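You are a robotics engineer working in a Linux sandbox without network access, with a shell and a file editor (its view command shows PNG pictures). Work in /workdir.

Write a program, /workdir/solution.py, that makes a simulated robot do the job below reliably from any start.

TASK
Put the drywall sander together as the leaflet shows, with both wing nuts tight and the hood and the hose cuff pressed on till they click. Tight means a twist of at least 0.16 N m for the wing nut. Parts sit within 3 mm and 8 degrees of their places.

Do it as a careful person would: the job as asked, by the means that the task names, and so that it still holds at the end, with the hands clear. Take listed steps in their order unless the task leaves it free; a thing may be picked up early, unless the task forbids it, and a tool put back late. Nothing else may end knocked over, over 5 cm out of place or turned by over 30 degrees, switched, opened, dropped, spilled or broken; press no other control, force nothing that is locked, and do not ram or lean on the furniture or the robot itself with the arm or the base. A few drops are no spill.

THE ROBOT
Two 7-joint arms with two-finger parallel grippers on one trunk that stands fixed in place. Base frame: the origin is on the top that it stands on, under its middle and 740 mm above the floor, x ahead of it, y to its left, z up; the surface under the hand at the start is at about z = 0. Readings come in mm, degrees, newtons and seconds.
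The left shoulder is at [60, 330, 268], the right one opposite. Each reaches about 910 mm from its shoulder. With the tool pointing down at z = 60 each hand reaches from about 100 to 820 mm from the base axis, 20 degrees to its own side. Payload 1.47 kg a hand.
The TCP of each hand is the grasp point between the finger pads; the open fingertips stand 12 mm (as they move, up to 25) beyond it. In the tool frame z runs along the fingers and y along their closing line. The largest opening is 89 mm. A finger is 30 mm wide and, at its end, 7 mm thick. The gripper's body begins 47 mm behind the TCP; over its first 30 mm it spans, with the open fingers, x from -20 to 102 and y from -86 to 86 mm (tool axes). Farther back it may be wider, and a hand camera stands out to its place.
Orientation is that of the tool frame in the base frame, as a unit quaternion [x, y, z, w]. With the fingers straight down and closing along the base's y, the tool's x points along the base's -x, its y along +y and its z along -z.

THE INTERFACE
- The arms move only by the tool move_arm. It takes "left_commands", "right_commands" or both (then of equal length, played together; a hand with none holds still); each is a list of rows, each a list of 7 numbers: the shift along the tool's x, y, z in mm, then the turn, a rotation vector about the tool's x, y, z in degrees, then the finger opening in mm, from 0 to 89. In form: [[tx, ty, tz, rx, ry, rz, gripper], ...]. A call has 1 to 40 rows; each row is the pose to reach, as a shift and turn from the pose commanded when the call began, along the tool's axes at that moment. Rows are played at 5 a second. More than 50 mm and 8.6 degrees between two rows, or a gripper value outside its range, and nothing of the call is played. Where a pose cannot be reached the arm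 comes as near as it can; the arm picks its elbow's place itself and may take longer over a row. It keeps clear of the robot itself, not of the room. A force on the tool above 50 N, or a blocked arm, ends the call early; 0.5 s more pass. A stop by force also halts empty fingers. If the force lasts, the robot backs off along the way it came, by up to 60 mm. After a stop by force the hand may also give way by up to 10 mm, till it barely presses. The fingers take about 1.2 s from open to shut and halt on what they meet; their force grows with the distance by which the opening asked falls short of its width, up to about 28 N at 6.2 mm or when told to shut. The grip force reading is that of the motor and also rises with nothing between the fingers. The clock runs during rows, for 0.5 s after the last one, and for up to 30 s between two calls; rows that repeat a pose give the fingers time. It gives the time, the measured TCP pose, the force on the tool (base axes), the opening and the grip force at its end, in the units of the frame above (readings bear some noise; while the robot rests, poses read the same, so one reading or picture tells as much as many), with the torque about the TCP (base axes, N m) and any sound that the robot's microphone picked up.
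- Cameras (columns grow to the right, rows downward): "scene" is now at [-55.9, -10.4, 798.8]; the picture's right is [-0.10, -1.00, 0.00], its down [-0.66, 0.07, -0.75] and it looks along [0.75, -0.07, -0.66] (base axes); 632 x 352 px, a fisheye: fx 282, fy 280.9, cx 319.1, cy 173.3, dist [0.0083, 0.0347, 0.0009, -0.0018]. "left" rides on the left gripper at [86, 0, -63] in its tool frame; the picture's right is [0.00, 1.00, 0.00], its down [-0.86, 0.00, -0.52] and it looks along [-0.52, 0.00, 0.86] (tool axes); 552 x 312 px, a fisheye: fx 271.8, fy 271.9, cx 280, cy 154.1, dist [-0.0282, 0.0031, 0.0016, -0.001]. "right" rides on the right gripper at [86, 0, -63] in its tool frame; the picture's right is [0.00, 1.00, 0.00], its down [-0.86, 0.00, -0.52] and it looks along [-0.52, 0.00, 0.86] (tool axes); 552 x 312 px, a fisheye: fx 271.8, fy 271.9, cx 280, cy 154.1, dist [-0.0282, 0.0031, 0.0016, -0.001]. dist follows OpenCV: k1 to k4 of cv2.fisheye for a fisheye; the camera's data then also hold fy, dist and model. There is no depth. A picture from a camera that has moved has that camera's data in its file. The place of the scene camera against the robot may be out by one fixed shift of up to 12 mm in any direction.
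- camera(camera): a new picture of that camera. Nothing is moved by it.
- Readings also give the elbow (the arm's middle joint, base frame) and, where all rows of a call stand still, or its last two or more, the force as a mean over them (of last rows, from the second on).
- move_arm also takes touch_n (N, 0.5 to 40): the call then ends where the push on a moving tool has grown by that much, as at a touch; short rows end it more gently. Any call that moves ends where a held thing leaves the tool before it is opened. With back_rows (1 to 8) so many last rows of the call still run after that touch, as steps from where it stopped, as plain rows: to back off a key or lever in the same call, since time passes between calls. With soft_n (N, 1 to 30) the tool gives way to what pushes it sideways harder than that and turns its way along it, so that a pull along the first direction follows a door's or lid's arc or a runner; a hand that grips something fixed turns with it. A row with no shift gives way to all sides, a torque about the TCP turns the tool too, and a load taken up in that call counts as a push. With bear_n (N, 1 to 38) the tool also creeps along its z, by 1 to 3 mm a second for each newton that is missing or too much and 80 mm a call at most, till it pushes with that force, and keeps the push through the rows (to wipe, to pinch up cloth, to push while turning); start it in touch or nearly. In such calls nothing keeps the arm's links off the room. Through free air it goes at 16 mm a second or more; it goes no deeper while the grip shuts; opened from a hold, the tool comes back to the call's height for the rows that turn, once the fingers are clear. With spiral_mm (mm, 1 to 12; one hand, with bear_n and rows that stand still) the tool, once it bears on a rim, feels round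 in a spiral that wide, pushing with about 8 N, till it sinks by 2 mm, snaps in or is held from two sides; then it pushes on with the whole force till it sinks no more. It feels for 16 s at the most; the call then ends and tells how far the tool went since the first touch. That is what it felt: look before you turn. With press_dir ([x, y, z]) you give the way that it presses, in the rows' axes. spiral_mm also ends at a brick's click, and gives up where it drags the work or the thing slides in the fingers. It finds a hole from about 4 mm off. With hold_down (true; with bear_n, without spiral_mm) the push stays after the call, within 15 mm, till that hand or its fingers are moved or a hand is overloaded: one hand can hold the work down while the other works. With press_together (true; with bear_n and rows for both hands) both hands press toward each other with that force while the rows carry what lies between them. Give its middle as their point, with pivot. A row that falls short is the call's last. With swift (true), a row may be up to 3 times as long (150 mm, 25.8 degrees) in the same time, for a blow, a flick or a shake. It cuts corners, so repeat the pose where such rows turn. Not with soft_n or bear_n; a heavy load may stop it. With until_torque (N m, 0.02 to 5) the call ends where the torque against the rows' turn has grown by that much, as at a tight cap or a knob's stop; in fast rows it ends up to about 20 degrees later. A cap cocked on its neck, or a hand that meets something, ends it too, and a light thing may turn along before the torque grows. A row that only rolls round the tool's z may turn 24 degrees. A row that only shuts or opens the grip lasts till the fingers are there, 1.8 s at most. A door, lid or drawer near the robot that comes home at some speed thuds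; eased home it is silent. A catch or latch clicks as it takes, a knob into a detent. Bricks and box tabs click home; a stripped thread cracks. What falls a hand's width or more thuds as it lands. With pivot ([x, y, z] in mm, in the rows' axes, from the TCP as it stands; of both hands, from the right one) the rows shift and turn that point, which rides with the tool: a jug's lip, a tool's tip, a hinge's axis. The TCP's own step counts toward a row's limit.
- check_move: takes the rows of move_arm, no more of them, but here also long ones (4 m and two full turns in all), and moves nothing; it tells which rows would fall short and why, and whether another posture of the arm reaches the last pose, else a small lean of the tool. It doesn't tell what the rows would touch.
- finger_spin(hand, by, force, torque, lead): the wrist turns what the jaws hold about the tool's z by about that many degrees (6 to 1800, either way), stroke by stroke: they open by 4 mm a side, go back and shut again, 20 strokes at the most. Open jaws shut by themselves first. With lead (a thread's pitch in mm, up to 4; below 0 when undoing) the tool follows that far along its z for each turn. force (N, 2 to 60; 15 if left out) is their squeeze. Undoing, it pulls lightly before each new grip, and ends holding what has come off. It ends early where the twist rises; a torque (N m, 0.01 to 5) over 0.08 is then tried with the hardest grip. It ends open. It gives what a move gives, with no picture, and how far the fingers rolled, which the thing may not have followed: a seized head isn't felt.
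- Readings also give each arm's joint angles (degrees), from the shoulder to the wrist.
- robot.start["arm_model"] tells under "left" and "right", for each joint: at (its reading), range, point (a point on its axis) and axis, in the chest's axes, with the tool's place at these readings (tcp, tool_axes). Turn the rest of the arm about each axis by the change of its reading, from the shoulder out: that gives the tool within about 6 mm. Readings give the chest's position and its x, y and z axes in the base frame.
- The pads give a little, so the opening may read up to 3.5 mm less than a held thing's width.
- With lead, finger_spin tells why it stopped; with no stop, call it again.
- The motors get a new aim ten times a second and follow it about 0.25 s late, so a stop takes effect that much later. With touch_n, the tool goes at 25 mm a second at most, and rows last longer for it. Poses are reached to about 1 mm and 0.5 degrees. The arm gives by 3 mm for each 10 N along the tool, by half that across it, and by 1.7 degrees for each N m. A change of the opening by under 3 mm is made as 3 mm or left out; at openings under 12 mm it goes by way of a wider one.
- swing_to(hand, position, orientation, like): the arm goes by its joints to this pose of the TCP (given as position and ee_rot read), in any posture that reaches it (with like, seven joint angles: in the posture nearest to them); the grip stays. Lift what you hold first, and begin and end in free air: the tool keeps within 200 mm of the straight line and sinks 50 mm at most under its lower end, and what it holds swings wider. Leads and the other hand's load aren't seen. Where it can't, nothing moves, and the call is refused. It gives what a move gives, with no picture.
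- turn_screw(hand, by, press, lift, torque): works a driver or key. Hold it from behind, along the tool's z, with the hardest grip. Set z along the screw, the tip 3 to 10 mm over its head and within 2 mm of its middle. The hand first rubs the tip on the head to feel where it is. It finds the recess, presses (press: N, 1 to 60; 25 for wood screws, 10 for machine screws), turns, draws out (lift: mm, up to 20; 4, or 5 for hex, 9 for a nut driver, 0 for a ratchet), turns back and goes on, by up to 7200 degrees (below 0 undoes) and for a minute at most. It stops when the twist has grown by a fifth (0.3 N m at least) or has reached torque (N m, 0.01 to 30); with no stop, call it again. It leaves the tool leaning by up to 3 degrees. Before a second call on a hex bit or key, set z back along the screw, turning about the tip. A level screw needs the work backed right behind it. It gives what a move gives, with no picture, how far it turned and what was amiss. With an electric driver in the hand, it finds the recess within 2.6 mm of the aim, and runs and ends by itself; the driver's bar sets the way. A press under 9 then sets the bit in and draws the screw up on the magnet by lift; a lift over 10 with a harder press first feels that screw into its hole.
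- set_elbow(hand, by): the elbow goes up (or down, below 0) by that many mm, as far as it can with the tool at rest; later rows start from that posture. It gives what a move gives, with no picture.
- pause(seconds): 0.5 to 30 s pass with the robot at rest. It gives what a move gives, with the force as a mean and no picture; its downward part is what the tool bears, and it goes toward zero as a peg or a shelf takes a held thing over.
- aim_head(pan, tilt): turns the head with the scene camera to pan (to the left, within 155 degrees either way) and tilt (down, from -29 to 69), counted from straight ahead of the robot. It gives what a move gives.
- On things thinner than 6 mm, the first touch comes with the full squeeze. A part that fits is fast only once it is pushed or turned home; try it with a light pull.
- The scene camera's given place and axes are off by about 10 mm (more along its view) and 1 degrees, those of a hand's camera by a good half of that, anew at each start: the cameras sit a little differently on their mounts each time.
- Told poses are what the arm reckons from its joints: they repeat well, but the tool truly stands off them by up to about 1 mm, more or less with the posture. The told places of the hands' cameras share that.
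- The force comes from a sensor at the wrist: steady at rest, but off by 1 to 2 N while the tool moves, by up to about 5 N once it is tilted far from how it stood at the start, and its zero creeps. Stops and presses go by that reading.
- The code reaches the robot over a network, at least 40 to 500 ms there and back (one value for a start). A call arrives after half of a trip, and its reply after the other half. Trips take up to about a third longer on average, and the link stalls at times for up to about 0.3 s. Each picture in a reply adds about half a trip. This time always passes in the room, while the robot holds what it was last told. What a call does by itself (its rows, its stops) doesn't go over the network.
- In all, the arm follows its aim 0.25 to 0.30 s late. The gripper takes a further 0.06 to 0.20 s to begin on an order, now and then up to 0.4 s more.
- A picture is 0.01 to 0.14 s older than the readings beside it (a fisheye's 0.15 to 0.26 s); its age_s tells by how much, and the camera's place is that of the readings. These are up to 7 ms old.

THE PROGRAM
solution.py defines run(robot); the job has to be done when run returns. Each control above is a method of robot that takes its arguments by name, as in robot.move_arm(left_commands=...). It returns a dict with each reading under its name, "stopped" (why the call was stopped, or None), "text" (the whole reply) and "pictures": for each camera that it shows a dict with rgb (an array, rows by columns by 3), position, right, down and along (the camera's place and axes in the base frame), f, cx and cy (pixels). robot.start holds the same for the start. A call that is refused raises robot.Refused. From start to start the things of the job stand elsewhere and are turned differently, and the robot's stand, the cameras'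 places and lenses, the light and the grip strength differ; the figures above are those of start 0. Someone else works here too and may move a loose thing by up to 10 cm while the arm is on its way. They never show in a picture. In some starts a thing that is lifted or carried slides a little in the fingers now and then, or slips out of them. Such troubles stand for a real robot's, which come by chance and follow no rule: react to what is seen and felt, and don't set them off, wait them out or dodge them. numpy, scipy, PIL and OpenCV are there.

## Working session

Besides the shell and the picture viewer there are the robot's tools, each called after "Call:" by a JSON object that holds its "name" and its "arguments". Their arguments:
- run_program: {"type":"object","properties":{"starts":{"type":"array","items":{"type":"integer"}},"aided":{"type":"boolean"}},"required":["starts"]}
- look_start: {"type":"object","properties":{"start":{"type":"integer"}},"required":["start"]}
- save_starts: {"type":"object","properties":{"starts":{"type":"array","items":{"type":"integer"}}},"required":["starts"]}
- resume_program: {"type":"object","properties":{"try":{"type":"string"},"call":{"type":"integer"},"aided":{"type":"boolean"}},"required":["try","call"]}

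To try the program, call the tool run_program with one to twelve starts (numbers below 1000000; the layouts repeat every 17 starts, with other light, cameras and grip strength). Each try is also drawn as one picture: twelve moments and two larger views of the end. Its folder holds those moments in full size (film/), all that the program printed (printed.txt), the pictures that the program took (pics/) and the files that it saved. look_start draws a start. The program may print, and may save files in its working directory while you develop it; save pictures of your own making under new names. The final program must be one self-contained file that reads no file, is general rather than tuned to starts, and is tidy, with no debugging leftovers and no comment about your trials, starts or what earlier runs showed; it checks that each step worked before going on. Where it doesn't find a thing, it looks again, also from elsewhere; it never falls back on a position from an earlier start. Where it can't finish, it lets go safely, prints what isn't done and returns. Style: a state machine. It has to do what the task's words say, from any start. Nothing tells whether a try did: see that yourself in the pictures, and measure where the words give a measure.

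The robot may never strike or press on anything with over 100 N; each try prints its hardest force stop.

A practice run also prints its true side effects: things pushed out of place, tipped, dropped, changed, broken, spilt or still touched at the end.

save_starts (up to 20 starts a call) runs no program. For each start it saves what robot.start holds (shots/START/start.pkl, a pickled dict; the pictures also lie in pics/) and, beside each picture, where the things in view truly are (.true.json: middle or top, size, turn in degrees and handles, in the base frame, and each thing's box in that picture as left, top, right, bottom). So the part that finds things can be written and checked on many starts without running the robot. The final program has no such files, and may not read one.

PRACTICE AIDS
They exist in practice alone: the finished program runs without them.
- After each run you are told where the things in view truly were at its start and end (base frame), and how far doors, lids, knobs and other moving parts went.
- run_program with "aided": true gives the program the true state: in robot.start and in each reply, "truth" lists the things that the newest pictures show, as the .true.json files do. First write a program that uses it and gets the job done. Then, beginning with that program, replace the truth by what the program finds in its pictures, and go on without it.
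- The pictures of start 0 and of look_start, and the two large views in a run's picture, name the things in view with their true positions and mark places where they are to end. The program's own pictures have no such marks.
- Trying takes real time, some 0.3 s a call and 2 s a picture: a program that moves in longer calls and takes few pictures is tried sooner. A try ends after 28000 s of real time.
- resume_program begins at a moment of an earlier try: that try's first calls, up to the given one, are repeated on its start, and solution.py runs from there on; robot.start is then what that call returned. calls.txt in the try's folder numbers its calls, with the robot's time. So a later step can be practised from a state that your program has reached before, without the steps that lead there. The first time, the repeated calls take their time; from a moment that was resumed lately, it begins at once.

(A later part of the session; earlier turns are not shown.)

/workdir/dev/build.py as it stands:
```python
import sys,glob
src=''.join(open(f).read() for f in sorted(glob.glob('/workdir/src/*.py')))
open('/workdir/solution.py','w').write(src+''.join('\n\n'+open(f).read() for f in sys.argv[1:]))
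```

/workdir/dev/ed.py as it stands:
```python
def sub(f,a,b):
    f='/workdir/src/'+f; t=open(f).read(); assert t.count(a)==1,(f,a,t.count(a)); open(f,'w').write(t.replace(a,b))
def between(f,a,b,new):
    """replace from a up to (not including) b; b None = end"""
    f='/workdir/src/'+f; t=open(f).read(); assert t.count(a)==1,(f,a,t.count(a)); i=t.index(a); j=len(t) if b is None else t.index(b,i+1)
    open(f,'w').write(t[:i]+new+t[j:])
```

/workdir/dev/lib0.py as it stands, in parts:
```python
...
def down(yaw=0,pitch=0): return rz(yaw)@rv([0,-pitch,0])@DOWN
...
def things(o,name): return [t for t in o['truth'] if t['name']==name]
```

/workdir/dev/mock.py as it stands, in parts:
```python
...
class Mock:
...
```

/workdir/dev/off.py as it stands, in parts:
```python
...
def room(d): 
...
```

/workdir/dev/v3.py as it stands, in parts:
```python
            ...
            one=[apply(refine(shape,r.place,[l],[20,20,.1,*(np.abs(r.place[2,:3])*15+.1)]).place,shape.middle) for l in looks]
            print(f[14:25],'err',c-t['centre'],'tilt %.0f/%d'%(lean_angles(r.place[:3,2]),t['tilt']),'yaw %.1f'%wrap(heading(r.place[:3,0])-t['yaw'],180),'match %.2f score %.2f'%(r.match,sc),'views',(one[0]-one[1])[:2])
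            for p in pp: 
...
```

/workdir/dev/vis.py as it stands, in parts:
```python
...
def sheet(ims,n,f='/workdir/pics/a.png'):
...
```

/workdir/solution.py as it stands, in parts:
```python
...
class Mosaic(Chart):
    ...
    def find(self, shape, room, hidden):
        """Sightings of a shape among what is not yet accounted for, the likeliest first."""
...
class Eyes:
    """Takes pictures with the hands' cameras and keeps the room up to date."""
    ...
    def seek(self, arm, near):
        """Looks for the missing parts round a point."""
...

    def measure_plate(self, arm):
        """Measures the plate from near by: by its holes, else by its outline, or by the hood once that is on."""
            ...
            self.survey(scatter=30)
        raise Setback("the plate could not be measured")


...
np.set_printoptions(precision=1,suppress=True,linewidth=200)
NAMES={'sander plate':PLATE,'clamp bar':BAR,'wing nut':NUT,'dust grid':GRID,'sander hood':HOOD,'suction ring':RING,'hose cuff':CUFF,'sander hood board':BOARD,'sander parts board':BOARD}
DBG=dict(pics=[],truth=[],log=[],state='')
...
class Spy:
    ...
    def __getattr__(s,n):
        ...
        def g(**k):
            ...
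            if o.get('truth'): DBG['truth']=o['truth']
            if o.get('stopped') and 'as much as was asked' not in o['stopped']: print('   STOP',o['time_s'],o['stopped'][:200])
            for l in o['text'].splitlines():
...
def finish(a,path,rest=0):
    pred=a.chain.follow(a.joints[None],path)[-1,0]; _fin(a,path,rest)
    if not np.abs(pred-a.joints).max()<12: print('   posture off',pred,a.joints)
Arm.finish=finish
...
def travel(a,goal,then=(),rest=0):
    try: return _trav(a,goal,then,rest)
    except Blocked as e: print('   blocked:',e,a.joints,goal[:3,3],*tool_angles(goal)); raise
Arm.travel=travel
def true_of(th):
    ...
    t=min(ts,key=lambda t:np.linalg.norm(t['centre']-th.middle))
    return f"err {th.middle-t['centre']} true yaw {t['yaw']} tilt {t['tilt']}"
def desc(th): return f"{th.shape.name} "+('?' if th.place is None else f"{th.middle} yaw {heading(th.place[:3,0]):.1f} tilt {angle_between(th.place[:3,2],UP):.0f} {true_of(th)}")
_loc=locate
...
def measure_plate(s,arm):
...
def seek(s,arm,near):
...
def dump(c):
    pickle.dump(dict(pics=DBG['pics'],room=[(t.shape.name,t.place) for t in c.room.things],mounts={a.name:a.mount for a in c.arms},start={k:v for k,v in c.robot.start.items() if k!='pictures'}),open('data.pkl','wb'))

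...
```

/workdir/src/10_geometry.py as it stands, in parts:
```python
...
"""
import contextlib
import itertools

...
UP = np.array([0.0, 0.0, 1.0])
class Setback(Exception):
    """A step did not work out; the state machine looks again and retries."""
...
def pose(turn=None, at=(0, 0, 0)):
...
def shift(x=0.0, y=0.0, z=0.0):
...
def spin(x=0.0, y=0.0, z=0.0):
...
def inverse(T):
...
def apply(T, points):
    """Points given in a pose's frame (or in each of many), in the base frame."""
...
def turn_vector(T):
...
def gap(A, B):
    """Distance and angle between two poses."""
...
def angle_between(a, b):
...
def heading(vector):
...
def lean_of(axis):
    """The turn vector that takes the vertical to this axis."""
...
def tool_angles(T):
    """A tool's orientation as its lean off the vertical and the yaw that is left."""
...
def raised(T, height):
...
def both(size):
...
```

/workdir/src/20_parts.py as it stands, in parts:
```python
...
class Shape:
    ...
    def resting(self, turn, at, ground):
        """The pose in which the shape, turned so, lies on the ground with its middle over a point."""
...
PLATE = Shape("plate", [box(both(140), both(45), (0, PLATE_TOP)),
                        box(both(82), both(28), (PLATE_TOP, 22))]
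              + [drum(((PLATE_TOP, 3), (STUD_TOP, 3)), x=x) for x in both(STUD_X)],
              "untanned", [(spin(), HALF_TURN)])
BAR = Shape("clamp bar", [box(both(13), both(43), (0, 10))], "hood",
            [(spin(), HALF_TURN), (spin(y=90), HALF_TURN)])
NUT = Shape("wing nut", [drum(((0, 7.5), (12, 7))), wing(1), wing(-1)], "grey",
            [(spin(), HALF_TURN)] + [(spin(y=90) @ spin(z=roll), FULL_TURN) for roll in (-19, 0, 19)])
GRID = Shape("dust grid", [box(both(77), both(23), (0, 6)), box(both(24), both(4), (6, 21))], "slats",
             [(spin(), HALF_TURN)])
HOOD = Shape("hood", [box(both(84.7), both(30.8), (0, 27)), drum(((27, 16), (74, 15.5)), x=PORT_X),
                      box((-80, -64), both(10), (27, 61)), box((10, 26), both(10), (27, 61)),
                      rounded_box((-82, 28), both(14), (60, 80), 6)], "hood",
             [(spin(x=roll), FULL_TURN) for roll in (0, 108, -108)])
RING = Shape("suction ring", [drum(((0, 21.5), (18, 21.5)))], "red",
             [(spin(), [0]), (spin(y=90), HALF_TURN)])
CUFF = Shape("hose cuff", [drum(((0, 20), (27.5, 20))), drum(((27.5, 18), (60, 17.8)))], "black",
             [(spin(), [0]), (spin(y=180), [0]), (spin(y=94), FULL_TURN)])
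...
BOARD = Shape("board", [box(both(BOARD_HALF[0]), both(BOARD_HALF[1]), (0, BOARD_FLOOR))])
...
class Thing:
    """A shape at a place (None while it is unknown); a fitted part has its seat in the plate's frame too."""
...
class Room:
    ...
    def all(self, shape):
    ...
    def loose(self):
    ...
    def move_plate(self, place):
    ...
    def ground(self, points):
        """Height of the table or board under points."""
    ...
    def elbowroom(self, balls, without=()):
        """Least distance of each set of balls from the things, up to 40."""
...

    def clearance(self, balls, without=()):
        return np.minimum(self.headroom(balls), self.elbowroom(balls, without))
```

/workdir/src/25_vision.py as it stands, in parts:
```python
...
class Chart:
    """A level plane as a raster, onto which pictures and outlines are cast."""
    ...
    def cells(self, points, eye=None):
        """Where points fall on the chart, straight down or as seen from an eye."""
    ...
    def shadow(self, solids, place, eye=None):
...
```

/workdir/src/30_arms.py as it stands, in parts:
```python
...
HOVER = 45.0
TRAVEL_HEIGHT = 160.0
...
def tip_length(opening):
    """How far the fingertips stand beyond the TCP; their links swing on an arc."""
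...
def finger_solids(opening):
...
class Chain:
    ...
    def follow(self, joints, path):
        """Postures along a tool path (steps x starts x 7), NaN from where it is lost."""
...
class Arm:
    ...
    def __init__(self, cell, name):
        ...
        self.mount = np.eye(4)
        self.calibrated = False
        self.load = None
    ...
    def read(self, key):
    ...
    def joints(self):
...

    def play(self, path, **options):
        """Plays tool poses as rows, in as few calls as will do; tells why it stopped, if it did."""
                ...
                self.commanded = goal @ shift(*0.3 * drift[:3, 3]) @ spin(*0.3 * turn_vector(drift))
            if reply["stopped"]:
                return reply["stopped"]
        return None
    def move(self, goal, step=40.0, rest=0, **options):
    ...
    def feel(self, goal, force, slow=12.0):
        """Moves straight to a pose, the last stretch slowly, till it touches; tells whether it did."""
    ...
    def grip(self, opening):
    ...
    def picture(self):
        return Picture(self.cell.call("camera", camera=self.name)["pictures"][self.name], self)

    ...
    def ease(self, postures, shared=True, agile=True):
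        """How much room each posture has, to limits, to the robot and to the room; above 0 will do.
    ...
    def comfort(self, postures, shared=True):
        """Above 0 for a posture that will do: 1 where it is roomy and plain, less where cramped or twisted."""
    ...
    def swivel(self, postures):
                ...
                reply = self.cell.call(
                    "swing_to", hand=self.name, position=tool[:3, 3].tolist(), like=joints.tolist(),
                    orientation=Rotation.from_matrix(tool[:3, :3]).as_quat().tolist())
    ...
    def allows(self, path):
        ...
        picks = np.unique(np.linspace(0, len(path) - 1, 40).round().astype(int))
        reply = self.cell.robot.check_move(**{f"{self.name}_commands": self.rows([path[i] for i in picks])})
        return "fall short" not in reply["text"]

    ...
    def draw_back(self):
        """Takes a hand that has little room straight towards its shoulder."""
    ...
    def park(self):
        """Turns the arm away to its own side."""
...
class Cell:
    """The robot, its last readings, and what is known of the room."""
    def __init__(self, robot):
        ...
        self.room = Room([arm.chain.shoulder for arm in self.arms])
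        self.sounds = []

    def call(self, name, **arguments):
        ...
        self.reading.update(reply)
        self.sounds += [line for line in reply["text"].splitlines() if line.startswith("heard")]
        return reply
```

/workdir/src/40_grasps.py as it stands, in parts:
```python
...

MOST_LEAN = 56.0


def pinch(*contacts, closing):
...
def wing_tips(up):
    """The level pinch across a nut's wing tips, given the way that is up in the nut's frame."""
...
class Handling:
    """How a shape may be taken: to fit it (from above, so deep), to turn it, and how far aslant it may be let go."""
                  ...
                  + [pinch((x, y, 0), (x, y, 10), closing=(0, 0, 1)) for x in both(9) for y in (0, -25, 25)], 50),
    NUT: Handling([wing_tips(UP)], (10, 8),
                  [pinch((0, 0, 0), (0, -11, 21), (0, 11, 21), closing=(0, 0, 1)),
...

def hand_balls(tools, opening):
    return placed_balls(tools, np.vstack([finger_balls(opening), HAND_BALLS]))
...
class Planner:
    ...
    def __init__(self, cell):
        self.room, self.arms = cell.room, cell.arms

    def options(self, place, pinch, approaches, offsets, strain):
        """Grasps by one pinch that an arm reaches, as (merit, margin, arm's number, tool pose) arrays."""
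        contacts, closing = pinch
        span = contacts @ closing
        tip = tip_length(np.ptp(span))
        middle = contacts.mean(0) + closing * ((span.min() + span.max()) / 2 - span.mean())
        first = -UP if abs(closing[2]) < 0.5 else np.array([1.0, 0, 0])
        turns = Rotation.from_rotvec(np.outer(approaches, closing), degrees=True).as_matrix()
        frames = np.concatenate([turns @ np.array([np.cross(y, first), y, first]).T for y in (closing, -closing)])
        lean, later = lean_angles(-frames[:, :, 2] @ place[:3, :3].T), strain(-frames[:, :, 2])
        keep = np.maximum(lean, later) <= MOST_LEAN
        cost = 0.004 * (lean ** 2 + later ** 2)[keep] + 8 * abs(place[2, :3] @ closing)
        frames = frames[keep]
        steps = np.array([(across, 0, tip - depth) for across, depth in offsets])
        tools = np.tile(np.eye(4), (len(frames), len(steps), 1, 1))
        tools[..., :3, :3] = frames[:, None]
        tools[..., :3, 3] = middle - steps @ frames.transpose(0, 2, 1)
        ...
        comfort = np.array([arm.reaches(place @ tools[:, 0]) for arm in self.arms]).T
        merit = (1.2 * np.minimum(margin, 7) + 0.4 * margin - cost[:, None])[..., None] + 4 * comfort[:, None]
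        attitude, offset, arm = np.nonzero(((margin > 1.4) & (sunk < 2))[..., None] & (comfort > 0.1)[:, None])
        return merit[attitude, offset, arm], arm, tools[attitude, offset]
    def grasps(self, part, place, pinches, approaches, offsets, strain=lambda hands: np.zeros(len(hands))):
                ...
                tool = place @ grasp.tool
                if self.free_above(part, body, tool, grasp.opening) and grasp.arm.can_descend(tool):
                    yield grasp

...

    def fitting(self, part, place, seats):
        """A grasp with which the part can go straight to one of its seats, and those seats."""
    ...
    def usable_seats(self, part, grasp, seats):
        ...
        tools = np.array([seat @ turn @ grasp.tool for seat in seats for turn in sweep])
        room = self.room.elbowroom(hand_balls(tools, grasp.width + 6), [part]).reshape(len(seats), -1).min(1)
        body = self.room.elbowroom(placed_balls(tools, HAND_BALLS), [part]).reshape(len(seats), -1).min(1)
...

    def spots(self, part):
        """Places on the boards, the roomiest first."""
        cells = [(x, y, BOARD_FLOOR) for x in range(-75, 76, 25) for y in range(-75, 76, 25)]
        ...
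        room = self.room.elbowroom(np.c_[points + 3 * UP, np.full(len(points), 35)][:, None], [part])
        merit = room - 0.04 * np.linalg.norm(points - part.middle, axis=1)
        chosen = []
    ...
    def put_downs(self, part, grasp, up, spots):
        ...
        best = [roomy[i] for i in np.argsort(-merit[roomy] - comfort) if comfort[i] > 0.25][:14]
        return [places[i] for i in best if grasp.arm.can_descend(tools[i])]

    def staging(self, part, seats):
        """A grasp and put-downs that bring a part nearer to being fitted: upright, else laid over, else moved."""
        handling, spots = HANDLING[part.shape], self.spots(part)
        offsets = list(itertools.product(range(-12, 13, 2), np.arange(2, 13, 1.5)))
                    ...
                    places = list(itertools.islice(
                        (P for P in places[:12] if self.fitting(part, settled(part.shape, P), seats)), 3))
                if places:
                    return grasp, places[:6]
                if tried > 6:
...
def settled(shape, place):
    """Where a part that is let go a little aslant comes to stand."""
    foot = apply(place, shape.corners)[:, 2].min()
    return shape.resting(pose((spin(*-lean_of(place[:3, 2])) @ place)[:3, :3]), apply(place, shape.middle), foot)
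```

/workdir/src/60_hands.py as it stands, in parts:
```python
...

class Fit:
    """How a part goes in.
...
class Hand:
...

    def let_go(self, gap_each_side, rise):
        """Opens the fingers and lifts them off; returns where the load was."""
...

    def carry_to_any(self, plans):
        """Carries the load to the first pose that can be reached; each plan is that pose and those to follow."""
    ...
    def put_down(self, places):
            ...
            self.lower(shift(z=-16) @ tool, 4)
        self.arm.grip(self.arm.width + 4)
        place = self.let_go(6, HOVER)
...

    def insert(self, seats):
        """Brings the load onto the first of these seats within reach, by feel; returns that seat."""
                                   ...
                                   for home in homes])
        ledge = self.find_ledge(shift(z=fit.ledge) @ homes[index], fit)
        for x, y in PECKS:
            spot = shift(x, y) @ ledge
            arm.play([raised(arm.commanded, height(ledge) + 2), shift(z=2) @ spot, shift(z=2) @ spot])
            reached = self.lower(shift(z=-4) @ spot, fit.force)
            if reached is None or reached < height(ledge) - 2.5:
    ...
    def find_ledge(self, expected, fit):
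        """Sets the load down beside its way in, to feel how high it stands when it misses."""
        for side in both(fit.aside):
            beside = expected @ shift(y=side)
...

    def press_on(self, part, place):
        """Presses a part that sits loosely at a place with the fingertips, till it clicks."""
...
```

```bash
cd /workdir; export OMP_NUM_THREADS=1; cat > dev/a.py <<'E'
from ed import *
between('30_arms.py','    def play(self','''            if reply["stopped"]:
                return reply''','''    def play(self, path, pressing=False, **options):
        """Plays tool poses as rows, in as few calls as will do; tells why it stopped, if it did.

        The arm's small standing error is taken up as it goes, unless it is meant to give under a push.
        """
        path = list(path)
        while path:
            rows = list(itertools.takewhile(lambda row: np.linalg.norm(row[3:6]) < 200, self.rows(path[:40])))
            reply = self.cell.call("move_arm", **{f"{self.name}_commands": rows}, **options)
            goal, path = path[len(rows) - 1], path[len(rows):]
            distance, angle = gap(goal, self.tool)
            if pressing and not reply["stopped"]:
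                self.commanded = goal
            elif reply["stopped"] or distance > 2.5 or angle > 1.5:
                self.commanded = self.tool
            else:
                drift = inverse(goal) @ self.tool
                self.commanded = goal @ shift(*0.3 * drift[:3, 3]) @ spin(*0.3 * turn_vector(drift))
''')
sub('30_arms.py','''        self.sounds = []
''','''        self.clicks = 0
''')
sub('30_arms.py','''        self.sounds += [line for line in reply["text"].splitlines() if line.startswith("heard")]
''','''        self.clicks += sum(line.startswith("heard") and ("snap" in line or "click" in line)
                           for line in reply["text"].splitlines())
''')
between('60_hands.py','PECKS =','class Fit','''THREAD_PITCH, NUT_TRAVEL = 1.0, 6.0
SNUG_TORQUE, TIGHT_TORQUE, LEAST_TORQUE = 0.1, 0.3, 0.22


def pecks(shape):
    """The shifts, and for a long part the turns too, with which a way in is felt for; the least first."""
    yaws = (0, 0.9, -0.9) if shape in (GRID, HOOD) else (0,)
    tries = [(1.4 * (i + j / 2), 1.4 * j * np.sqrt(0.75), yaw) for i in range(-4, 5) for j in range(-4, 5) for yaw in yaws]
    tries.sort(key=lambda peck: (round(np.hypot(*peck[:2]) + 2 * abs(peck[2]), 1), heading(peck)))
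    return tries[:37 + 7 * (len(yaws) - 1)]


''')
between('60_hands.py','    def let_go(','    def carry_to_any','''    def let_go(self, gap_each_side):
        """Opens the fingers; returns where the load was."""
        arm = self.arm
        place = arm.tool @ arm.load.in_hand
        arm.load = None
        arm.grip(arm.width + 2 * gap_each_side)
        return place

    def withdraw(self):
        """Lifts the hand into free air, opening it first if it grips something that is to stay."""
        arm = self.arm
        if arm.load is None and arm.opening < arm.width - 1:
            arm.grip(arm.width + 8)
        if height(arm.commanded) < TRAVEL_HEIGHT - 5:
            arm.move(raised(arm.commanded, min(height(arm.commanded) + 90, TRAVEL_HEIGHT)), step=15)

''')
between('60_hands.py','''        self.arm.grip(self.arm.width + 4)''','''    def insert''','''        place = self.let_go(2)
        self.arm.grip(self.arm.width + 12)
        self.rise(HOVER)
        middle = apply(place, part.shape.middle)
        part.place = settled(part.shape, part.shape.resting(pose(place[:3, :3]), middle, self.room.ground(middle)))

''')
between('60_hands.py','''        for x, y in PECKS''','''            reached =''','''        for x, y, yaw in pecks(shape):
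            spot = shift(x, y) @ ledge @ spin(z=yaw)
            arm.play([raised(arm.commanded, height(ledge) + 2.5)] + [shift(z=2.5) @ spot] * 2)
''')
between('60_hands.py','''        for side in both(fit.aside)''',None,'''        arm, above = self.arm, self.arm.commanded
        for side in both(fit.aside):
            arm.move(above @ shift(y=side), rest=1)
            touched = self.lower(shift(z=-3.5) @ expected @ shift(y=side), fit.force)
            if touched is not None and touched < height(expected) + 14:
                slid = shift(z=touched - height(expected)) @ expected
                arm.load.in_hand = inverse(slid) @ expected @ arm.load.in_hand
                return slid
            arm.move(above @ shift(y=side))
        raise Setback(f"the seat for the {arm.load.part.shape.name} is not where it was seen")

    def press_on(self, part, place):
        """Presses a part that sits loosely at a place down with the fingertips; tells whether it clicked."""
        arm, opening, clicks = self.arm, FITS[part.shape].pusher, self.cell.clicks
        top = part.shape.corners[:, 2].max() + tip_length(opening)
        above = raised(arm.commanded, height(place) + top + 8)
        arm.move(above)
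        arm.grip(opening)
        for force in (36, 39):
            arm.feel(shift(z=height(part.place) + top - 17 - height(above)) @ above, force, slow=60)
            arm.move(above, rest=1)
            if self.cell.clicks > clicks:
                return True
        return False

    def twist(self):
        """The torque against the hand's roll."""
        return -self.arm.read("ft_torque") @ self.arm.tool[:3, 2]

    def roll_from(self, start):
        return (heading(start[:3, 0]) - heading(self.arm.commanded[:3, 0]) + 45) % 360 - 45

    def catch_wings(self):
        """Closes on a nut's wings, clear of its hub; returns how far the hand had to rise for it."""
        risen = 0
        for _ in range(4):
            width = self.arm.grip(0)
            if 1.2 < width < 8:
                return risen
            step = 2 if width >= 8 else -2
            self.arm.grip(24)
            self.rise(step)
            risen += step
        raise Setback("the wing nut's wings were not caught")

    def screw_down(self):
        """Turns the nut in the fingers down its thread, half a turn at a time, and twists it tight."""
        arm, turned = self.arm, 0.0
        start, slack = arm.commanded, self.twist()
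        for _ in range(2 * int(NUT_TRAVEL / THREAD_PITCH) + 10):
            roll = self.roll_from(start)
            if roll > 172:
                arm.play([start @ spin(z=roll)])
                arm.grip(48)
                arm.play([arm.commanded @ spin(z=-angle) for angle in [*range(20, 181, 20), 180]])
                slack, roll = self.twist(), roll - 180
                start = shift(z=self.catch_wings()) @ start
            angles = np.linspace(roll, 180, int((180 - roll) / 7.5) + 2)
            stroke = [start @ shift(z=3.5 + THREAD_PITCH * (angle - roll) / 360) @ spin(z=angle) for angle in angles]
            arm.play(stroke[:1] * 2, pressing=True)
            snug = arm.play(stroke[1:], pressing=True, until_torque=SNUG_TORQUE)
            turn = self.roll_from(start) - roll
            start, turned = start @ shift(z=THREAD_PITCH * turn / 360), turned + turn
            if snug and self.tighten(start, slack):
                return turned * THREAD_PITCH / 360
        raise Setback("the wing nut does not get tight")

    def tighten(self, start, slack):
        """Twists a snug nut on, bearing down on it so that the plate stays put; tells whether it got tight."""
        arm, roll, torque = self.arm, self.roll_from(start), 0.0
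        pressed = start @ shift(z=6.5)
        for angle in roll + np.arange(0, 45, 4):
            arm.play([pressed @ spin(z=angle)] * 3, pressing=True)
            torque = self.twist() - slack
            if torque > TIGHT_TORQUE:
                break
        arm.play([pressed @ spin(z=angle - 2), start @ spin(z=angle - 2)])
        return torque > LEAST_TORQUE
''')

# planner
sub('40_grasps.py','''    NUT: Handling([wing_tips(UP)], (10, 8),''','''    NUT: Handling([pinch((-1.5, 0, 21), (1.5, 0, 21), closing=(1, 0, 0))], (6.5,),''')
sub('40_grasps.py','''def hand_balls(''','''class Plan:
    """A grasp, and either the seats that the part then goes to or the places where it is put down."""

    def __init__(self, grasp, seats=(), places=()):
        self.grasp, self.seats, self.places = grasp, seats, places


def turns_at_seat(shape):
    """The rolls that the hand makes with a part at its seat."""
    return [spin(z=angle) for angle in range(0, 226 if shape is NUT else 1, 45)]


def hand_balls(''')
sub('40_grasps.py','''        self.room, self.arms = cell.room, cell.arms
''','''        self.room, self.arms = cell.room, cell.arms
        self.favourite, self.spurned, self.descents = None, [], {}

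    def plan(self, part, favourite):
        """The next move with a part, made by the favourite arm unless the other does it much better."""
        self.favourite, self.descents = favourite, {}
        return self.fitting(part, part.place) or self.staging(part)

    def can_descend(self, arm, tool):
        """Whether an arm can come down to a pose; the answer serves for the poses near it too."""
        key = (arm.name, *np.round(tool[:3, 3] / 25), *np.round(tool[:3, 1:3].ravel() * 12))
        if key not in self.descents:
            self.descents[key] = len(self.descents) < MOST_DESCENTS and arm.can_descend(tool)
        return self.descents[key]

    def is_spurned(self, tool):
        return any(distance < 6 and angle < 12 for distance, angle in (gap(tool, other) for other in self.spurned))
''')
sub('40_grasps.py','MOST_LEAN = 56.0','MOST_LEAN = 56.0\nMOST_DESCENTS = 400')
sub('40_grasps.py','''        merit = (1.2 * np.minimum(margin, 7) + 0.4 * margin - cost[:, None])[..., None] + 4 * comfort[:, None]
''','''        ease = 4 * comfort + [3 * (arm is self.favourite) for arm in self.arms]
        merit = (1.2 * np.minimum(margin, 7) + 0.4 * margin - cost[:, None])[..., None] + ease[:, None]
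''')
sub('40_grasps.py','''                if self.free_above(part, body, tool, grasp.opening) and grasp.arm.can_descend(tool):
''','''                if (self.can_descend(grasp.arm, tool) and not self.is_spurned(tool)
                        and self.free_above(part, body, tool, grasp.opening)):
''')
between('40_grasps.py','    def fitting(','''        room = self.room.elbowroom(hand_balls(tools, grasp.width + 6)''','''    def fitting(self, part, place):
        """The plan by which a part goes from a place straight to one of its seats, if there is one."""
        handling = HANDLING[part.shape]
        if lean_angles(place[:3, 2]) > 25:
            return None
        offsets = list(itertools.product((0,), handling.depths))
        for grasp in itertools.islice(self.grasps(part, place, handling.fitting, [0], offsets), 12):
            seats = self.usable_seats(part, grasp)
            if seats:
                return Plan(grasp, seats=seats)
        return None

    def usable_seats(self, part, grasp):
        """The seats at which the arm has room with this grasp, the most comfortable first."""
        seats = self.room.seats(part.shape)
        tools = np.array([self.room.plate.place @ seat @ grasp.tool @ turn
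                          for seat in seats for turn in turns_at_seat(part.shape)])
''')
sub('40_grasps.py','''if grasp.arm.can_descend(tools[i])]''','''if self.can_descend(grasp.arm, tools[i])]''')
sub('40_grasps.py','''    def staging(self, part, seats):
        """A grasp and put-downs that bring a part''','''    def staging(self, part):
        """The plan that brings a part''')
sub('40_grasps.py','''settled(part.shape, P), seats)), 3))
                if places:
                    return grasp, places[:6]''','''settled(part.shape, P))), 3))
                if places:
                    return Plan(grasp, places=places[:6])''')
sub('40_grasps.py','''    foot = apply(place, shape.corners)''','''    if lean_angles(place[:3, 2]) > 52:
        return place
    foot = apply(place, shape.corners)''')
sub('40_grasps.py','''    return shape.resting(pose((spin(*-lean_of(place[:3, 2])) @ place)[:3, :3]), apply(place, shape.middle), foot)
''','''    return shape.resting(pose((spin(*-lean_of(place[:3, 2])) @ place)[:3, :3]), apply(place, shape.middle), foot)


''')
E
python3 dev/a.py
cat > src/70_job.py <<'E'
# ---------------------------------------------------------------- the job

STEPS = (BAR, BAR, NUT, NUT, GRID, HOOD, RING, CUFF)
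MOST_SETBACKS, MOST_RESTAGINGS = 9, 8


class State(enum.Enum):
    SURVEY = enum.auto()
    CHOOSE = enum.auto()
    MEASURE = enum.auto()
    PLAN = enum.auto()
    PICK = enum.auto()
    RESTAGE = enum.auto()
    FIT = enum.auto()
    SCREW = enum.auto()
    PRESS = enum.auto()
    ADVANCE = enum.auto()
    RECOVER = enum.auto()
    FINISH = enum.auto()


class Job:
    """The state machine: each state is a method that does its work and names the next state."""

    def __init__(self, robot):
        self.cell = Cell(robot)
        self.room = self.cell.room
        self.eyes, self.planner = Eyes(self.cell), Planner(self.cell)
        self.hands = {arm: Hand(arm) for arm in self.cell.arms}
        self.step = self.setbacks = self.restagings = self.clicks = 0
        self.part = self.arm = self.move = None
        self.surveyed = False
        self.measured_by = []
        self.troubles = collections.Counter()

    @property
    def hand(self):
        return self.hands[self.arm]

    def run(self):
        state = State.SURVEY
        while state is not None:
            try:
                state = getattr(self, state.name.lower())()
            except Exception as trouble:
                state = self.after_setback(state, trouble)

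    def after_setback(self, state, trouble):
        print(f"{state.name.lower()}: {trouble}")
        self.setbacks += 1
        self.troubles[self.part] += 1
        if state is State.FINISH:
            return None
        return State.RECOVER if self.setbacks <= MOST_SETBACKS else State.FINISH

    def survey(self):
        for arm in self.cell.arms:
            arm.draw_back()
        self.surveyed = False
        self.eyes.survey(scatter=40 if self.setbacks else 0)
        self.surveyed = True
        return State.CHOOSE

    def choose(self):
        """Picks the part for the step: of two alike, the one that gave less trouble and lies more freely."""
        shape = STEPS[self.step]
        parts = [part for part in self.room.loose() if part.shape is shape and part.place is not None]
        if not parts:
            self.surveyed = False
            raise Setback(f"no {shape.name} was found")
        self.part = min(parts, key=lambda part: (self.troubles[part], -self.room.space_round(part)))
        self.arm = min(self.cell.arms, key=lambda arm: np.linalg.norm(arm.chain.shoulder - self.part.middle))
        self.measured_by = []
        return State.MEASURE

    def measure(self):
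        self.measured_by.append(self.arm)
        try:
            self.eyes.measure(self.arm, self.part)
        except Blocked:
            if self.arm.other in self.measured_by:
                raise
            self.arm = self.arm.other
            return State.MEASURE
        return State.PLAN

    def plan(self):
        self.move = self.planner.plan(self.part, self.arm)
        if self.move is None:
            raise Setback(f"no way to take the {self.part.shape.name}")
        self.arm = self.move.grasp.arm
        return State.PICK if self.arm in self.measured_by else State.MEASURE

    def pick(self):
        grasp, part = self.move.grasp, self.part
        if self.move.seats:
            self.eyes.measure_plate(self.arm)
        tool = part.place @ grasp.tool
        self.planner.spurned.append(tool)
        self.hand.approach(tool, grasp.opening)
        self.eyes.confirm(self.arm, part)
        self.hand.take(part, grasp)
        self.planner.spurned.pop()
        return State.FIT if self.move.seats else State.RESTAGE

    def restage(self):
        """Puts the part down so that it can be taken for fitting."""
        self.hand.put_down(self.move.places)
        self.restagings += 1
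        if self.restagings > MOST_RESTAGINGS:
            raise Setback(f"the {self.part.shape.name} does not come to stand as it should")
        self.measured_by = []
        return State.MEASURE

    def fit(self):
        self.clicks = self.cell.clicks
        self.part.seat = self.hand.insert(self.move.seats)
        self.room.move_plate(self.room.plate.place)
        if self.part.shape is NUT:
            return State.SCREW
        if FITS[self.part.shape].pusher is not None:
            return State.PRESS
        self.hand.let_go(4)
        return State.ADVANCE

    def screw(self):
        self.arm.load = None
        travel = self.hand.screw_down()
        if travel < NUT_TRAVEL - 2.5:
            raise Setback("the wing nut got tight before it was down")
        return State.ADVANCE

    def press(self):
        place = self.hand.let_go(4)
        if self.cell.clicks == self.clicks and not self.hand.press_on(self.part, place):
            self.part.seat = None
            raise Setback(f"the {self.part.shape.name} did not click")
        return State.ADVANCE

    def advance(self):
        self.hand.withdraw()
        self.step += 1
        self.setbacks = self.restagings = 0
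        return State.CHOOSE if self.step < len(STEPS) else State.FINISH

    def set_down_load(self, hand):
        """Puts a part that is still held on a free spot; looks for one that has slipped out."""
        arm, load = hand.arm, hand.arm.load
        if hand.holds():
            hand.put_down(self.planner.places_for(arm))
        else:
            arm.load = None
            self.eyes.seek(arm, arm.tool[:3, 3])
            self.surveyed &= load.part.place is not None

    def recover(self):
        for hand in self.hands.values():
            hand.withdraw()
            if hand.arm.load:
                self.set_down_load(hand)
        return State.CHOOSE if self.surveyed and self.setbacks % 4 else State.SURVEY

    def finish(self):
        """Leaves the hands empty and clear, and tells what is not done."""
        if self.step < len(STEPS):
            print("not done:", ", ".join(shape.name for shape in STEPS[self.step:]))
        else:
            print("the sander is assembled")
        for hand in self.hands.values():
            hand.withdraw()
            if hand.holds():
                self.set_down_load(hand)
            with contextlib.suppress(Setback):
                hand.arm.park()


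def run(robot):
    Job(robot).run()
E
cat > dev/a.py <<'E'
from ed import *
sub('10_geometry.py','import contextlib\n','import collections\nimport contextlib\nimport enum\n')
sub('20_parts.py','''    def clearance(self''','''    def space_round(self, part):
        return self.elbowroom(np.r_[part.middle, 30][None, None], [part])[0]

    def clearance(self''')
sub('40_grasps.py','''    def staging(self''','''    def places_for(self, arm):
        """Where an arm can put down what it holds: upright if it is held so, else as it hangs."""
        load = arm.load
        up = (arm.tool @ load.in_hand)[2, :3]
        grasp = Grasp(arm, inverse(load.in_hand), load.width, load.width + 16)
        self.descents = {}
        return self.put_downs(load.part, grasp, UP if up[2] > 0.9 else up, self.spots(load.part, arm.tool[:3, 3]))

    def staging(self''')
sub('40_grasps.py','''    def spots(self, part):
        """Places on the boards, the roomiest first."""''','''    def spots(self, part, near):
        """Places on the boards, the roomiest and nearest first."""''')
sub('40_grasps.py','points - part.middle','points - near')
sub('40_grasps.py','self.spots(part)','self.spots(part, part.middle)')
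E
python3 dev/a.py
cat > dev/debug.py <<'E'
import pickle,time,traceback,builtins
np.set_printoptions(precision=1,suppress=True,linewidth=200)
NAMES={'sander plate':PLATE,'clamp bar':BAR,'wing nut':NUT,'dust grid':GRID,'sander hood':HOOD,'suction ring':RING,'hose cuff':CUFF,'sander hood board':BOARD,'sander parts board':BOARD}
DBG=dict(pics=[],truth=[],state='',t=0,n=0,swings=0,plans=[],sum=[],keep=KEEP)
LOG=open('log.txt','w')
def log(*a): builtins.print(f"[{DBG['t']:.0f}s c{time.process_time():.0f} #{DBG['n']}]",*a,file=LOG,flush=True)
def print(*a): log('!!',*a); builtins.print(f"[{DBG['t']:.0f}s #{DBG['n']}]",*a)
class Spy:
    def __init__(s,r): s.r=r; s.Refused=r.Refused; s.start=r.start
    def __getattr__(s,n):
        f=getattr(s.r,n)
        def g(**k):
            try: o=f(**k)
            except s.Refused as e: log('   REFUSED',n,e,np.round(k.get('like',[]))); raise
            DBG['n']+=1; DBG['t']=o.get('time_s',DBG['t'])
            if n=='check_move' and 'fall short' in o['text']: log('   check:',o['text'][o['text'].find('('):][:150])
            if n=='swing_to': DBG['swings']+=1
            if o.get('truth'): DBG['truth']=o['truth']
            if o.get('stopped') and 'as much as was asked' not in o['stopped'] and 'amount asked' not in o['stopped']: print('   STOP',o['stopped'][:120])
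            for l in o['text'].splitlines():
                if l.startswith('heard'): log('   SOUND',l); DBG['sum'].append(l[7:])
            return o
        return g
def hook(cls,name):
    def deco(f):
        old=getattr(cls,name); setattr(cls,name,lambda s,*a,**k:f(old,s,*a,**k))
    return deco
def roomdump(r): return [(t.shape.name,t.place,t.seat) for t in r.things]
@hook(Arm,'picture')
def _(old,a):
    p=old(a); ok,j=cv2.imencode('.png',p.data['rgb'])
    DBG['pics'].append(dict(p.data,rgb=j,tool=p.tool,width=p.opening,arm=a.name,mount=a.mount,truth=DBG['truth'],state=DBG['state'],time=DBG['t'],n=DBG['n'],room=roomdump(a.cell.room))); return p
@hook(Arm,'finish')
def _(old,a,path,rest=0):
    pred=a.chain.follow(a.joints[None],path)[-1,0]; old(a,path,rest)
    if not np.abs(pred-a.joints).max()<15: log('   posture off',pred,a.joints)
@hook(Arm,'travel')
def _(old,a,goal,then=(),rest=0):
    try: return old(a,goal,then,rest)
    except Blocked as e: log('   blocked:',e,a.joints,goal[:3,3],tool_angles(goal)[0],round(tool_angles(goal)[1])); raise
def true_of(th):
    ts=[t for t in DBG['truth'] if NAMES.get(t['name']) is th.shape and 'centre' in t]
    if not ts or th.place is None: return ''
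    t=min(ts,key=lambda t:np.linalg.norm(t['centre']-th.middle))
    return f"err {th.middle-t['centre']} true yaw {t['yaw']} tilt {t['tilt']}"
def desc(th): return f"{th.shape.name} "+('?' if th.place is None else f"{th.middle} yaw {heading(th.place[:3,0]):.1f} tilt {angle_between(th.place[:3,2],UP):.0f} {true_of(th)}")
_ref=refine
def refine(*a,**k):
    r=_ref(*a,**k); DBG['ref']=r; return r
_loc=locate
def locate(*a,**k):
    r=_loc(*a,**k); DBG['match']=round(float(r.match),2); return r
@hook(Eyes,'measure')
def _(old,s,arm,part): old(s,arm,part); log('measured',arm.name[0],desc(part),'match',DBG['match'])
@hook(Eyes,'confirm')
def _(old,s,arm,part):
    try: old(s,arm,part)
    finally: r=DBG['ref']; log('  confirm %.2f'%r.match,apply(r.place,part.shape.middle)-part.middle)
@hook(Eyes,'measure_plate')
def _(old,s,arm): r=old(s,arm); log('plate',arm.name[0],desc(s.plate),'match %.2f'%DBG['ref'].match); return r
@hook(Eyes,'seek')
def _(old,s,arm,near):
    miss=[p for p in s.room.loose() if p.place is None]; old(s,arm,near); log('SEEK',near,[desc(p) for p in miss])
@hook(Eyes,'calibrate')
def _(old,s,arm,pics): old(s,arm,pics); log('mount',arm.name,arm.mount[:3,3],turn_vector(arm.mount).round(2).tolist(),len(pics))
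@hook(Eyes,'survey')
def _(old,s,**k): old(s,**k); log('surveyed; missing',[t.shape.name for t in s.room.things if t.place is None],'boards',len(s.room.all(BOARD)))
@hook(Planner,'plan')
def _(old,s,part,fav):
    DBG['plans'].append(dict(room=roomdump(s.room),part=s.room.things.index(part),fav=fav.name,n=DBG['n'],joints=[a.joints for a in s.arms]))
    p=old(s,part,fav)
    if p: g=p.grasp; T=part.place@g.tool; log('plan',g.arm.name[0],'seats' if p.seats else 'places',len(p.seats or p.places),f'w {g.width:.0f}/{g.opening:.0f} lean {lean_angles(-T[:3,2]):.0f} tool',g.tool[:3,3],*([p.places[0][:3,3],'tilt %.0f'%lean_angles(p.places[0][:3,2])] if p.places else []),'descents',len(s.descents))
    return p
@hook(Hand,'take')
def _(old,s,part,g):
    try: old(s,part,g)
    finally: log('  take width',s.arm.width)
@hook(Hand,'lower')
def _(old,s,goal,force,slow=12.0):
    r=old(s,goal,force,slow); log('    lower',s.arm.tool[:3,3],'touch' if r else '-','goal z %.1f'%goal[2,3],'w',s.arm.width); DBG['low']=DBG.get('low',0)+1; return r
@hook(Hand,'find_ledge')
def _(old,s,e,fit): r=old(s,e,fit); log('  ledge %+.1f'%(r[2,3]-e[2,3])); DBG['ledge']=r[2,3]; DBG['low']=0; return r
@hook(Hand,'insert')
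def _(old,s,seats): r=old(s,seats); log('  inserted, depth %.1f'%(DBG['ledge']-s.arm.tool[2,3])); DBG['sum'].append(f"{s.arm.load.part.shape.name.split()[-1]}:{DBG['low']-1}"); return r
@hook(Hand,'catch_wings')
def _(old,s):
    r=old(s)
    if r: log('    wings risen',r)
    return r
@hook(Hand,'twist')
def _(old,s): r=old(s); DBG.setdefault('tw',[]).append(round(float(r),2)); return r
@hook(Hand,'screw_down')
def _(old,s):
    try: r=old(s); log('  screwed %.2f'%r); DBG['sum'].append('T%.2f/%.1f'%(DBG['tw'][-1],r)); return r
    finally: log('  twists',DBG.pop('tw',0))
@hook(Hand,'press_on')
def _(old,s,part,place): r=old(s,part,place); log('  pressed',r,'stood %.1f over'%(place[2,3]-part.place[2,3])); return r
for st in State:
    @hook(Job,st.name.lower())
    def _(old,s,st=st):
        DBG['state']=st.name+' '+(s.part.shape.name if s.part else '')
        if st in(State.PICK,State.FIT,State.SCREW,State.PRESS,State.RESTAGE,State.RECOVER): log(st.name)
        return old(s)
@hook(Job,'after_setback')
def _(old,s,state,trouble):
    if not isinstance(trouble,Setback): log(traceback.format_exc()); print('BUG',repr(trouble))
    DBG['sb']=DBG.get('sb',0)+1
    r=old(s,state,trouble)
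    return State.FINISH if r and DBG['sb']>=MAXSB else r
def run(robot):
    j=Job(Spy(robot)); c=j.cell
    try: j.run()
    finally:
        pickle.dump(dict(pics=DBG['pics'],plans=DBG['plans'],room=roomdump(c.room),mounts={a.name:a.mount for a in c.arms},start={k:v for k,v in robot.start.items() if k!='pictures'}),open('data.pkl','wb'))
        print('cpu %.0f'%time.process_time(),'swings',DBG['swings'],*DBG['sum'])
E
sed -i 's/,keep=KEEP)/)\nMAXSB=6/' dev/debug.py
python3 dev/build.py dev/debug.py; python3 -m pyflakes solution.py 2>/dev/null | head; cd /tmp && python3 -c "
import sys; sys.path.insert(0,'/workdir'); import solution as S; print([tuple(round(x,1) for x in p) for p in S.pecks(S.GRID)[:12]])"
```

```text
[(0.0, np.float64(0.0), 0), (-0.7, np.float64(-1.2), 0), (0.7, np.float64(-1.2), 0), (1.4, np.float64(0.0), 0), (0.7, np.float64(1.2), 0), (-0.7, np.float64(1.2), 0), (-1.4, np.float64(0.0), 0), (0.0, np.float64(0.0), 0.9), (0.0, np.float64(0.0), -0.9), (-2.1, np.float64(-1.2), 0), (0.0, np.float64(-2.4), 0), (2.1, np.float64(-1.2), 0)]
```

```bash
cd /workdir; export OMP_NUM_THREADS=1; cat > dev/pl.py <<'E'
import os; os.chdir('/tmp')
from off import *
import mock
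SH={s.name:s for s in vars(S).values() if isinstance(s,S.Shape)}
def job(roomlist,start=0):
    j=S.Job(mock.Mock(S,start)); r=j.room; r.things=[t for t in r.things if t.shape in(S.COLUMN,S.OVERHEAD,S.ARM_BASE)]
    for n,P,*seat in roomlist:
        if SH[n] in (S.COLUMN,S.OVERHEAD,S.ARM_BASE): continue
        t=S.Thing(SH[n],P); t.seat=seat[0] if seat else None; r.things.append(t)
        if t.shape is S.PLATE: r.plate=t
    return j
def simulate(j):
    out=[]
    for j.step in range(8):
        j.choose(); part=j.part
        for k in range(4):
            t=time.process_time(); p=j.planner.plan(part,j.arm); t=time.process_time()-t
            if not p: out.append(f'{part.shape.name.split()[-1]}:FAIL({t:.0f}s)'); part.seat=j.room.seats(part.shape)[0]; break
            g=p.grasp; T=part.place@g.tool; j.arm=g.arm
            if p.seats: part.seat=p.seats[0]; out.append(f'{part.shape.name.split()[-1]}:{g.arm.name[0]}'+(f'({t:.0f}s)' if t>2 else '')); break
            out.append(f'[{g.arm.name[0]} w{g.width:.0f}/{g.opening:.0f} l{S.lean_angles(-T[:3,2]):.0f} t{S.lean_angles(p.places[0][:3,2]):.0f} {t:.0f}s]'); part.place=S.settled(part.shape,p.places[0])
        j.room.move_plate(j.room.plate.place)
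    return ' '.join(out)
if __name__=='__main__':
    for run in sys.argv[1:]:
        d=load(run); print(run,simulate(job(d['plans'][0]['room'] if 'plans' in d else d['room'])),flush=True)
E
(timeout 550 python3 dev/pl.py 037_start0 039_start1 039_start2 039_start3 > /tmp/o1 2>&1 &) ; timeout 550 python3 dev/pl.py 039_start4 037_start5 039_start6 039_start9; sleep 20; cat /tmp/o1
```

```text
039_start4 bar:r bar:r [l w38/45 l36 t24 3s] nut:l nut:FAIL(3s) [l w8/24 l0 t0 3s] grid:l hood:l ring:r [r w40/56 l34 t18 3s] cuff:r
037_start5 bar:r bar:r [l w38/45 l2 t95 2s] [l w38/54 l35 t24 3s] nut:l [r w21/28 l8 t94 1s] [r w38/54 l34 t24 2s] nut:r grid:l hood:l ring:l [r w36/43 l34 t18 3s] cuff:r
039_start6 bar:r bar:r [r w38/54 l10 t95 1s] [r w38/54 l2 t95 1s] [r w38/54 l28 t24 2s] nut:r [r w37/53 l20 t92 1s] [r w37/53 l5 t92 1s] [r w37/53 l5 t92 1s] [r w37/53 l5 t92 1s] grid:r hood:l ring:r [r w36/52 l41 t18 2s] cuff:r
039_start9 bar:r bar:r [r w38/54 l32 t24 2s] nut:r [l w38/54 l26 t24 2s] nut:l grid:l [l w32/39 l33 t22 5s] hood:l ring:r cuff:r
037_start0 bar:r bar:r [l w21/28 l2 t91 1s] [l w38/54 l31 t24 3s] nut:l [l w37/53 l30 t24 2s] nut:l grid:l hood:l ring:r [l w40/56 l37 t18 3s] cuff:l
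039_start1 bar:r bar:r [l w38/45 l29 t91 3s] [l w38/54 l16 t24 3s] nut:l [r w38/54 l32 t23 2s] nut:r [r w8/24 l15 t0 5s] grid:r hood:l ring:r [r w36/47 l34 t18 3s] cuff:l
039_start2 bar:r bar:r [l w38/54 l7 t98 1s] [r w38/54 l38 t24 3s] nut:r nut:FAIL(0s) grid:r hood:l ring:l [r w36/52 l41 t18 2s] cuff:r
039_start3 bar:r bar:r [l w21/37 l3 t93 1s] [r w37/53 l41 t23 2s] nut:r nut:FAIL(0s) [l w8/24 l16 t0 3s] grid:l [l w32/39 l33 t22 5s] hood:l ring:l cuff:l
```

```bash
cd /workdir; export OMP_NUM_THREADS=1; cat > dev/top.py <<'E'
from pl import *
def topview(room,c,half=90,sc=2.2,tools=(),name=''):
    ch=S.Chart((c[0],c[1],0),(half,half),sc); im=np.full(ch.shape+(3,),90,np.uint8)
    col={S.BOARD:(120,170,200),S.RIM:(40,80,140),S.NUT:(230,230,230),S.CUFF:(0,0,0),S.RING:(0,0,220),S.BAR:(220,80,0),S.HOOD:(220,80,0),S.GRID:(255,255,255)}
    for t in sorted(room.things,key=lambda t:t.shape not in(S.BOARD,)):
        if t.place is None or t.shape is S.OVERHEAD: continue
        im[ch.shadow(t.shape.solids,t.place)>0]=col.get(t.shape,(150,150,150))
    for T,o in tools:
        for s in S.finger_solids(o)[::3]:
            cv2.polylines(im,[cv2.convexHull(ch.cells(S.apply(T,s.corners)).astype(np.int32))],True,(0,255,0))
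    im=np.ascontiguousarray(im.transpose(1,0,2)[::-1,::-1]); cv2.putText(im,name,(3,14),0,.5,(0,255,255),1); return im
if __name__=='__main__':
    ims=[]
    for run in sys.argv[1:]:
        d=load(run); j=job(d['room'])
        n=min(j.room.all(S.NUT),key=lambda n:n.middle[2]); print(run,n.middle,n.place[:3,2],n.place[2,:3])
        ims.append(topview(j.room,n.middle,name=run))
    vis.sheet(ims,3)
E
python3 dev/top.py 039_start4 039_start2 039_start3 039_start6 039_start1 037_start5
```

```text
039_start4 [ 156.9 -148.3    7.1] [ 0.6 -0.8 -0.1] [-1.   0.  -0.1]
039_start2 [ 178.2 -319.9    7.6] [ 0.9 -0.3  0.2] [-0.9  0.4  0.2]
039_start3 [ 120.9 -210.1    7.6] [ 0.7 -0.7  0.1] [-0.9  0.4  0.1]
039_start6 [ 185.1 -436.3    7.1] [-1.  0. -0.] [-1.   0.3 -0. ]
039_start1 [ 147.1 -209.6    7.5] [ 0.6 -0.8 -0. ] [-1.  0. -0.]
037_start5 [ 220.4 -142.     7.1] [ 0.7  0.7 -0.1] [-1.   0.  -0.1]
```

View /workdir/pics/a.png

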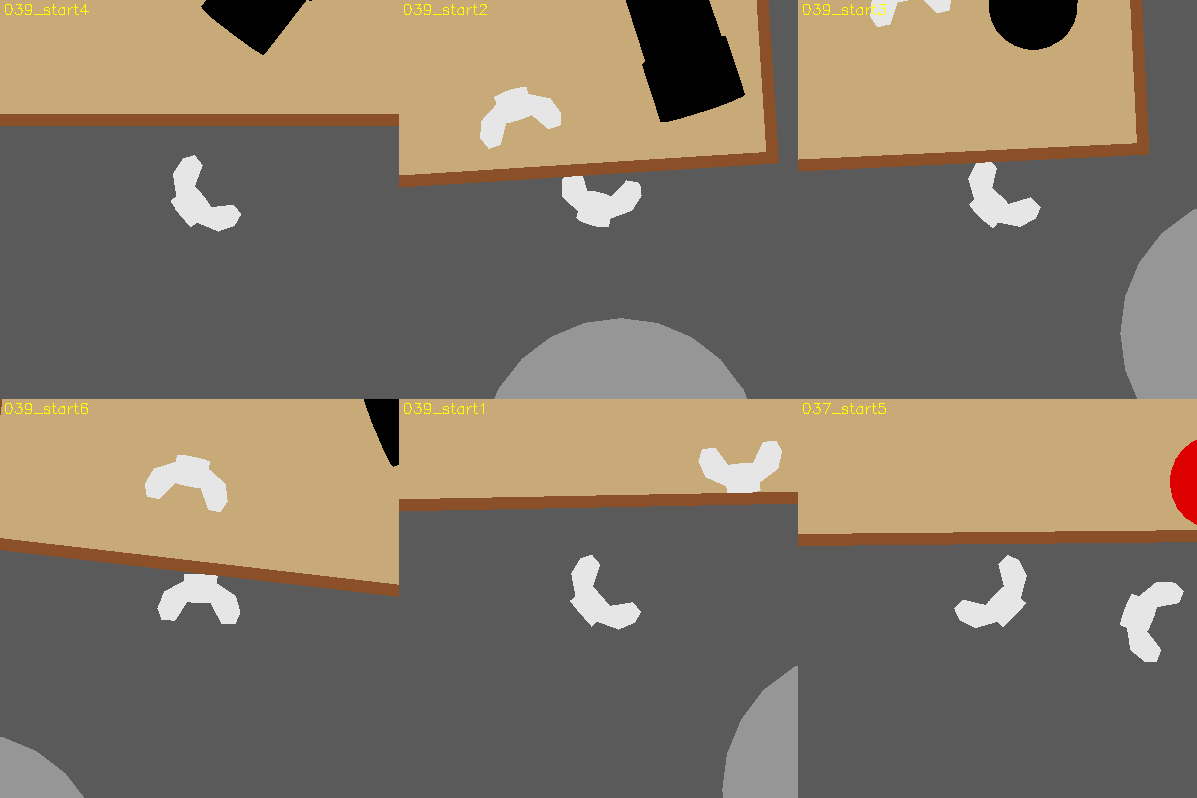

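```bash
cd /workdir; export OMP_NUM_THREADS=1; cat > dev/a.py <<'E'
from pl import *
import collections
C=collections.Counter()
def count(cls,name,f=bool):
    old=getattr(cls,name)
    def g(*a,**k):
        r=old(*a,**k); C[name,f(r)]+=1; return r
    setattr(cls,name,g)
count(S.Planner,'can_descend'); count(S.Arm,'can_descend',lambda r:'real%d'%r); count(S.Planner,'free_above'); count(S.Planner,'put_downs'); count(S.Planner,'fitting')
for run in ('039_start4','039_start6','039_start3'):
    d=load(run); j=job(d['room']); n=min(j.room.all(S.NUT),key=lambda n:n.middle[2])
    for b in j.room.all(S.BAR): b.seat=j.room.seats(S.BAR)[0]
    j.room.move_plate(j.room.plate.place)
    for k in range(2):
        C.clear(); p=j.planner.plan(n,j.cell.arms[1]); print(run,n.middle,n.place[:3,2],dict(C))
        if not p: break
        n.place=S.settled(n.shape,p.places[0])
E
timeout 500 python3 dev/a.py
```

```text
039_start4 [ 156.9 -148.3    7.1] [ 0.6 -0.8 -0.1] {('fitting', False): 1, ('can_descend', 'real0'): 5, ('can_descend', False): 13, ('can_descend', 'real1'): 19, ('can_descend', True): 22, ('free_above', True): 9, ('put_downs', False): 5, ('put_downs', True): 1, ('fitting', True): 3}
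039_start4 [285.6 -84.   16.5] [ 0. -0.  1.] {('can_descend', 'real1'): 1, ('can_descend', True): 1, ('free_above', True): 1, ('fitting', True): 1}Traceback (most recent call last):
  File "/workdir/dev/a.py", line 17, in <module>
    n.place=S.settled(n.shape,p.places[0])
                              ~~~~~~~~^^^
IndexError: tuple index out of range
```

```bash
cd /workdir; export OMP_NUM_THREADS=1; python3 - <<'E'
t=open('dev/a.py').read()
t=t[:t.index("for run in")]+'''
for run,which in (('039_start4',max),('039_start6',min),('039_start3',min)):
    d=load(run); j=job(d['room']); n=which(j.room.all(S.NUT),key=lambda n:n.middle[2])
    for b in j.room.all(S.BAR): b.seat=j.room.seats(S.BAR)[0]
    j.room.move_plate(j.room.plate.place)
    for k in range(2):
        C.clear(); p=j.planner.plan(n,j.cell.arms[1]); print(run,n.middle,n.place[:3,2],n.place[2,:3].round(2).tolist(),S.apply(n.place,S.NUT.corners)[:,2].min(),dict(C))
        if not p or p.seats: break
        n.place=S.settled(n.shape,p.places[0])
'''
open('dev/a.py','w').write(t)
E
timeout 500 python3 dev/a.py
```

```text
039_start4 [ -27.7 -331.1   16.1] [ 0.1 -0.2  1. ] [0.03, 0.21, 0.98] 4.287774445161306 {('fitting', False): 1, ('can_descend', 'real0'): 32, ('can_descend', False): 956}
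039_start6 [ 185.1 -436.3    7.1] [-1.  0. -0.] [-0.96, 0.29, -0.04] 0.0 {('fitting', False): 1, ('can_descend', 'real0'): 1, ('can_descend', False): 1, ('can_descend', 'real1'): 15, ('can_descend', True): 15, ('free_above', True): 1, ('put_downs', True): 1}
039_start6 [ 341.1 -449.8   13.1] [-1.   0.3 -0. ] [-0.96, 0.29, -0.04] 5.999999999999999 {('fitting', False): 1, ('can_descend', 'real1'): 14, ('can_descend', True): 15, ('free_above', True): 1, ('put_downs', True): 1}
039_start3 [ 120.9 -210.1    7.6] [ 0.7 -0.7  0.1] [-0.93, 0.36, 0.09] -0.7365733892382389 {('fitting', False): 1}
```

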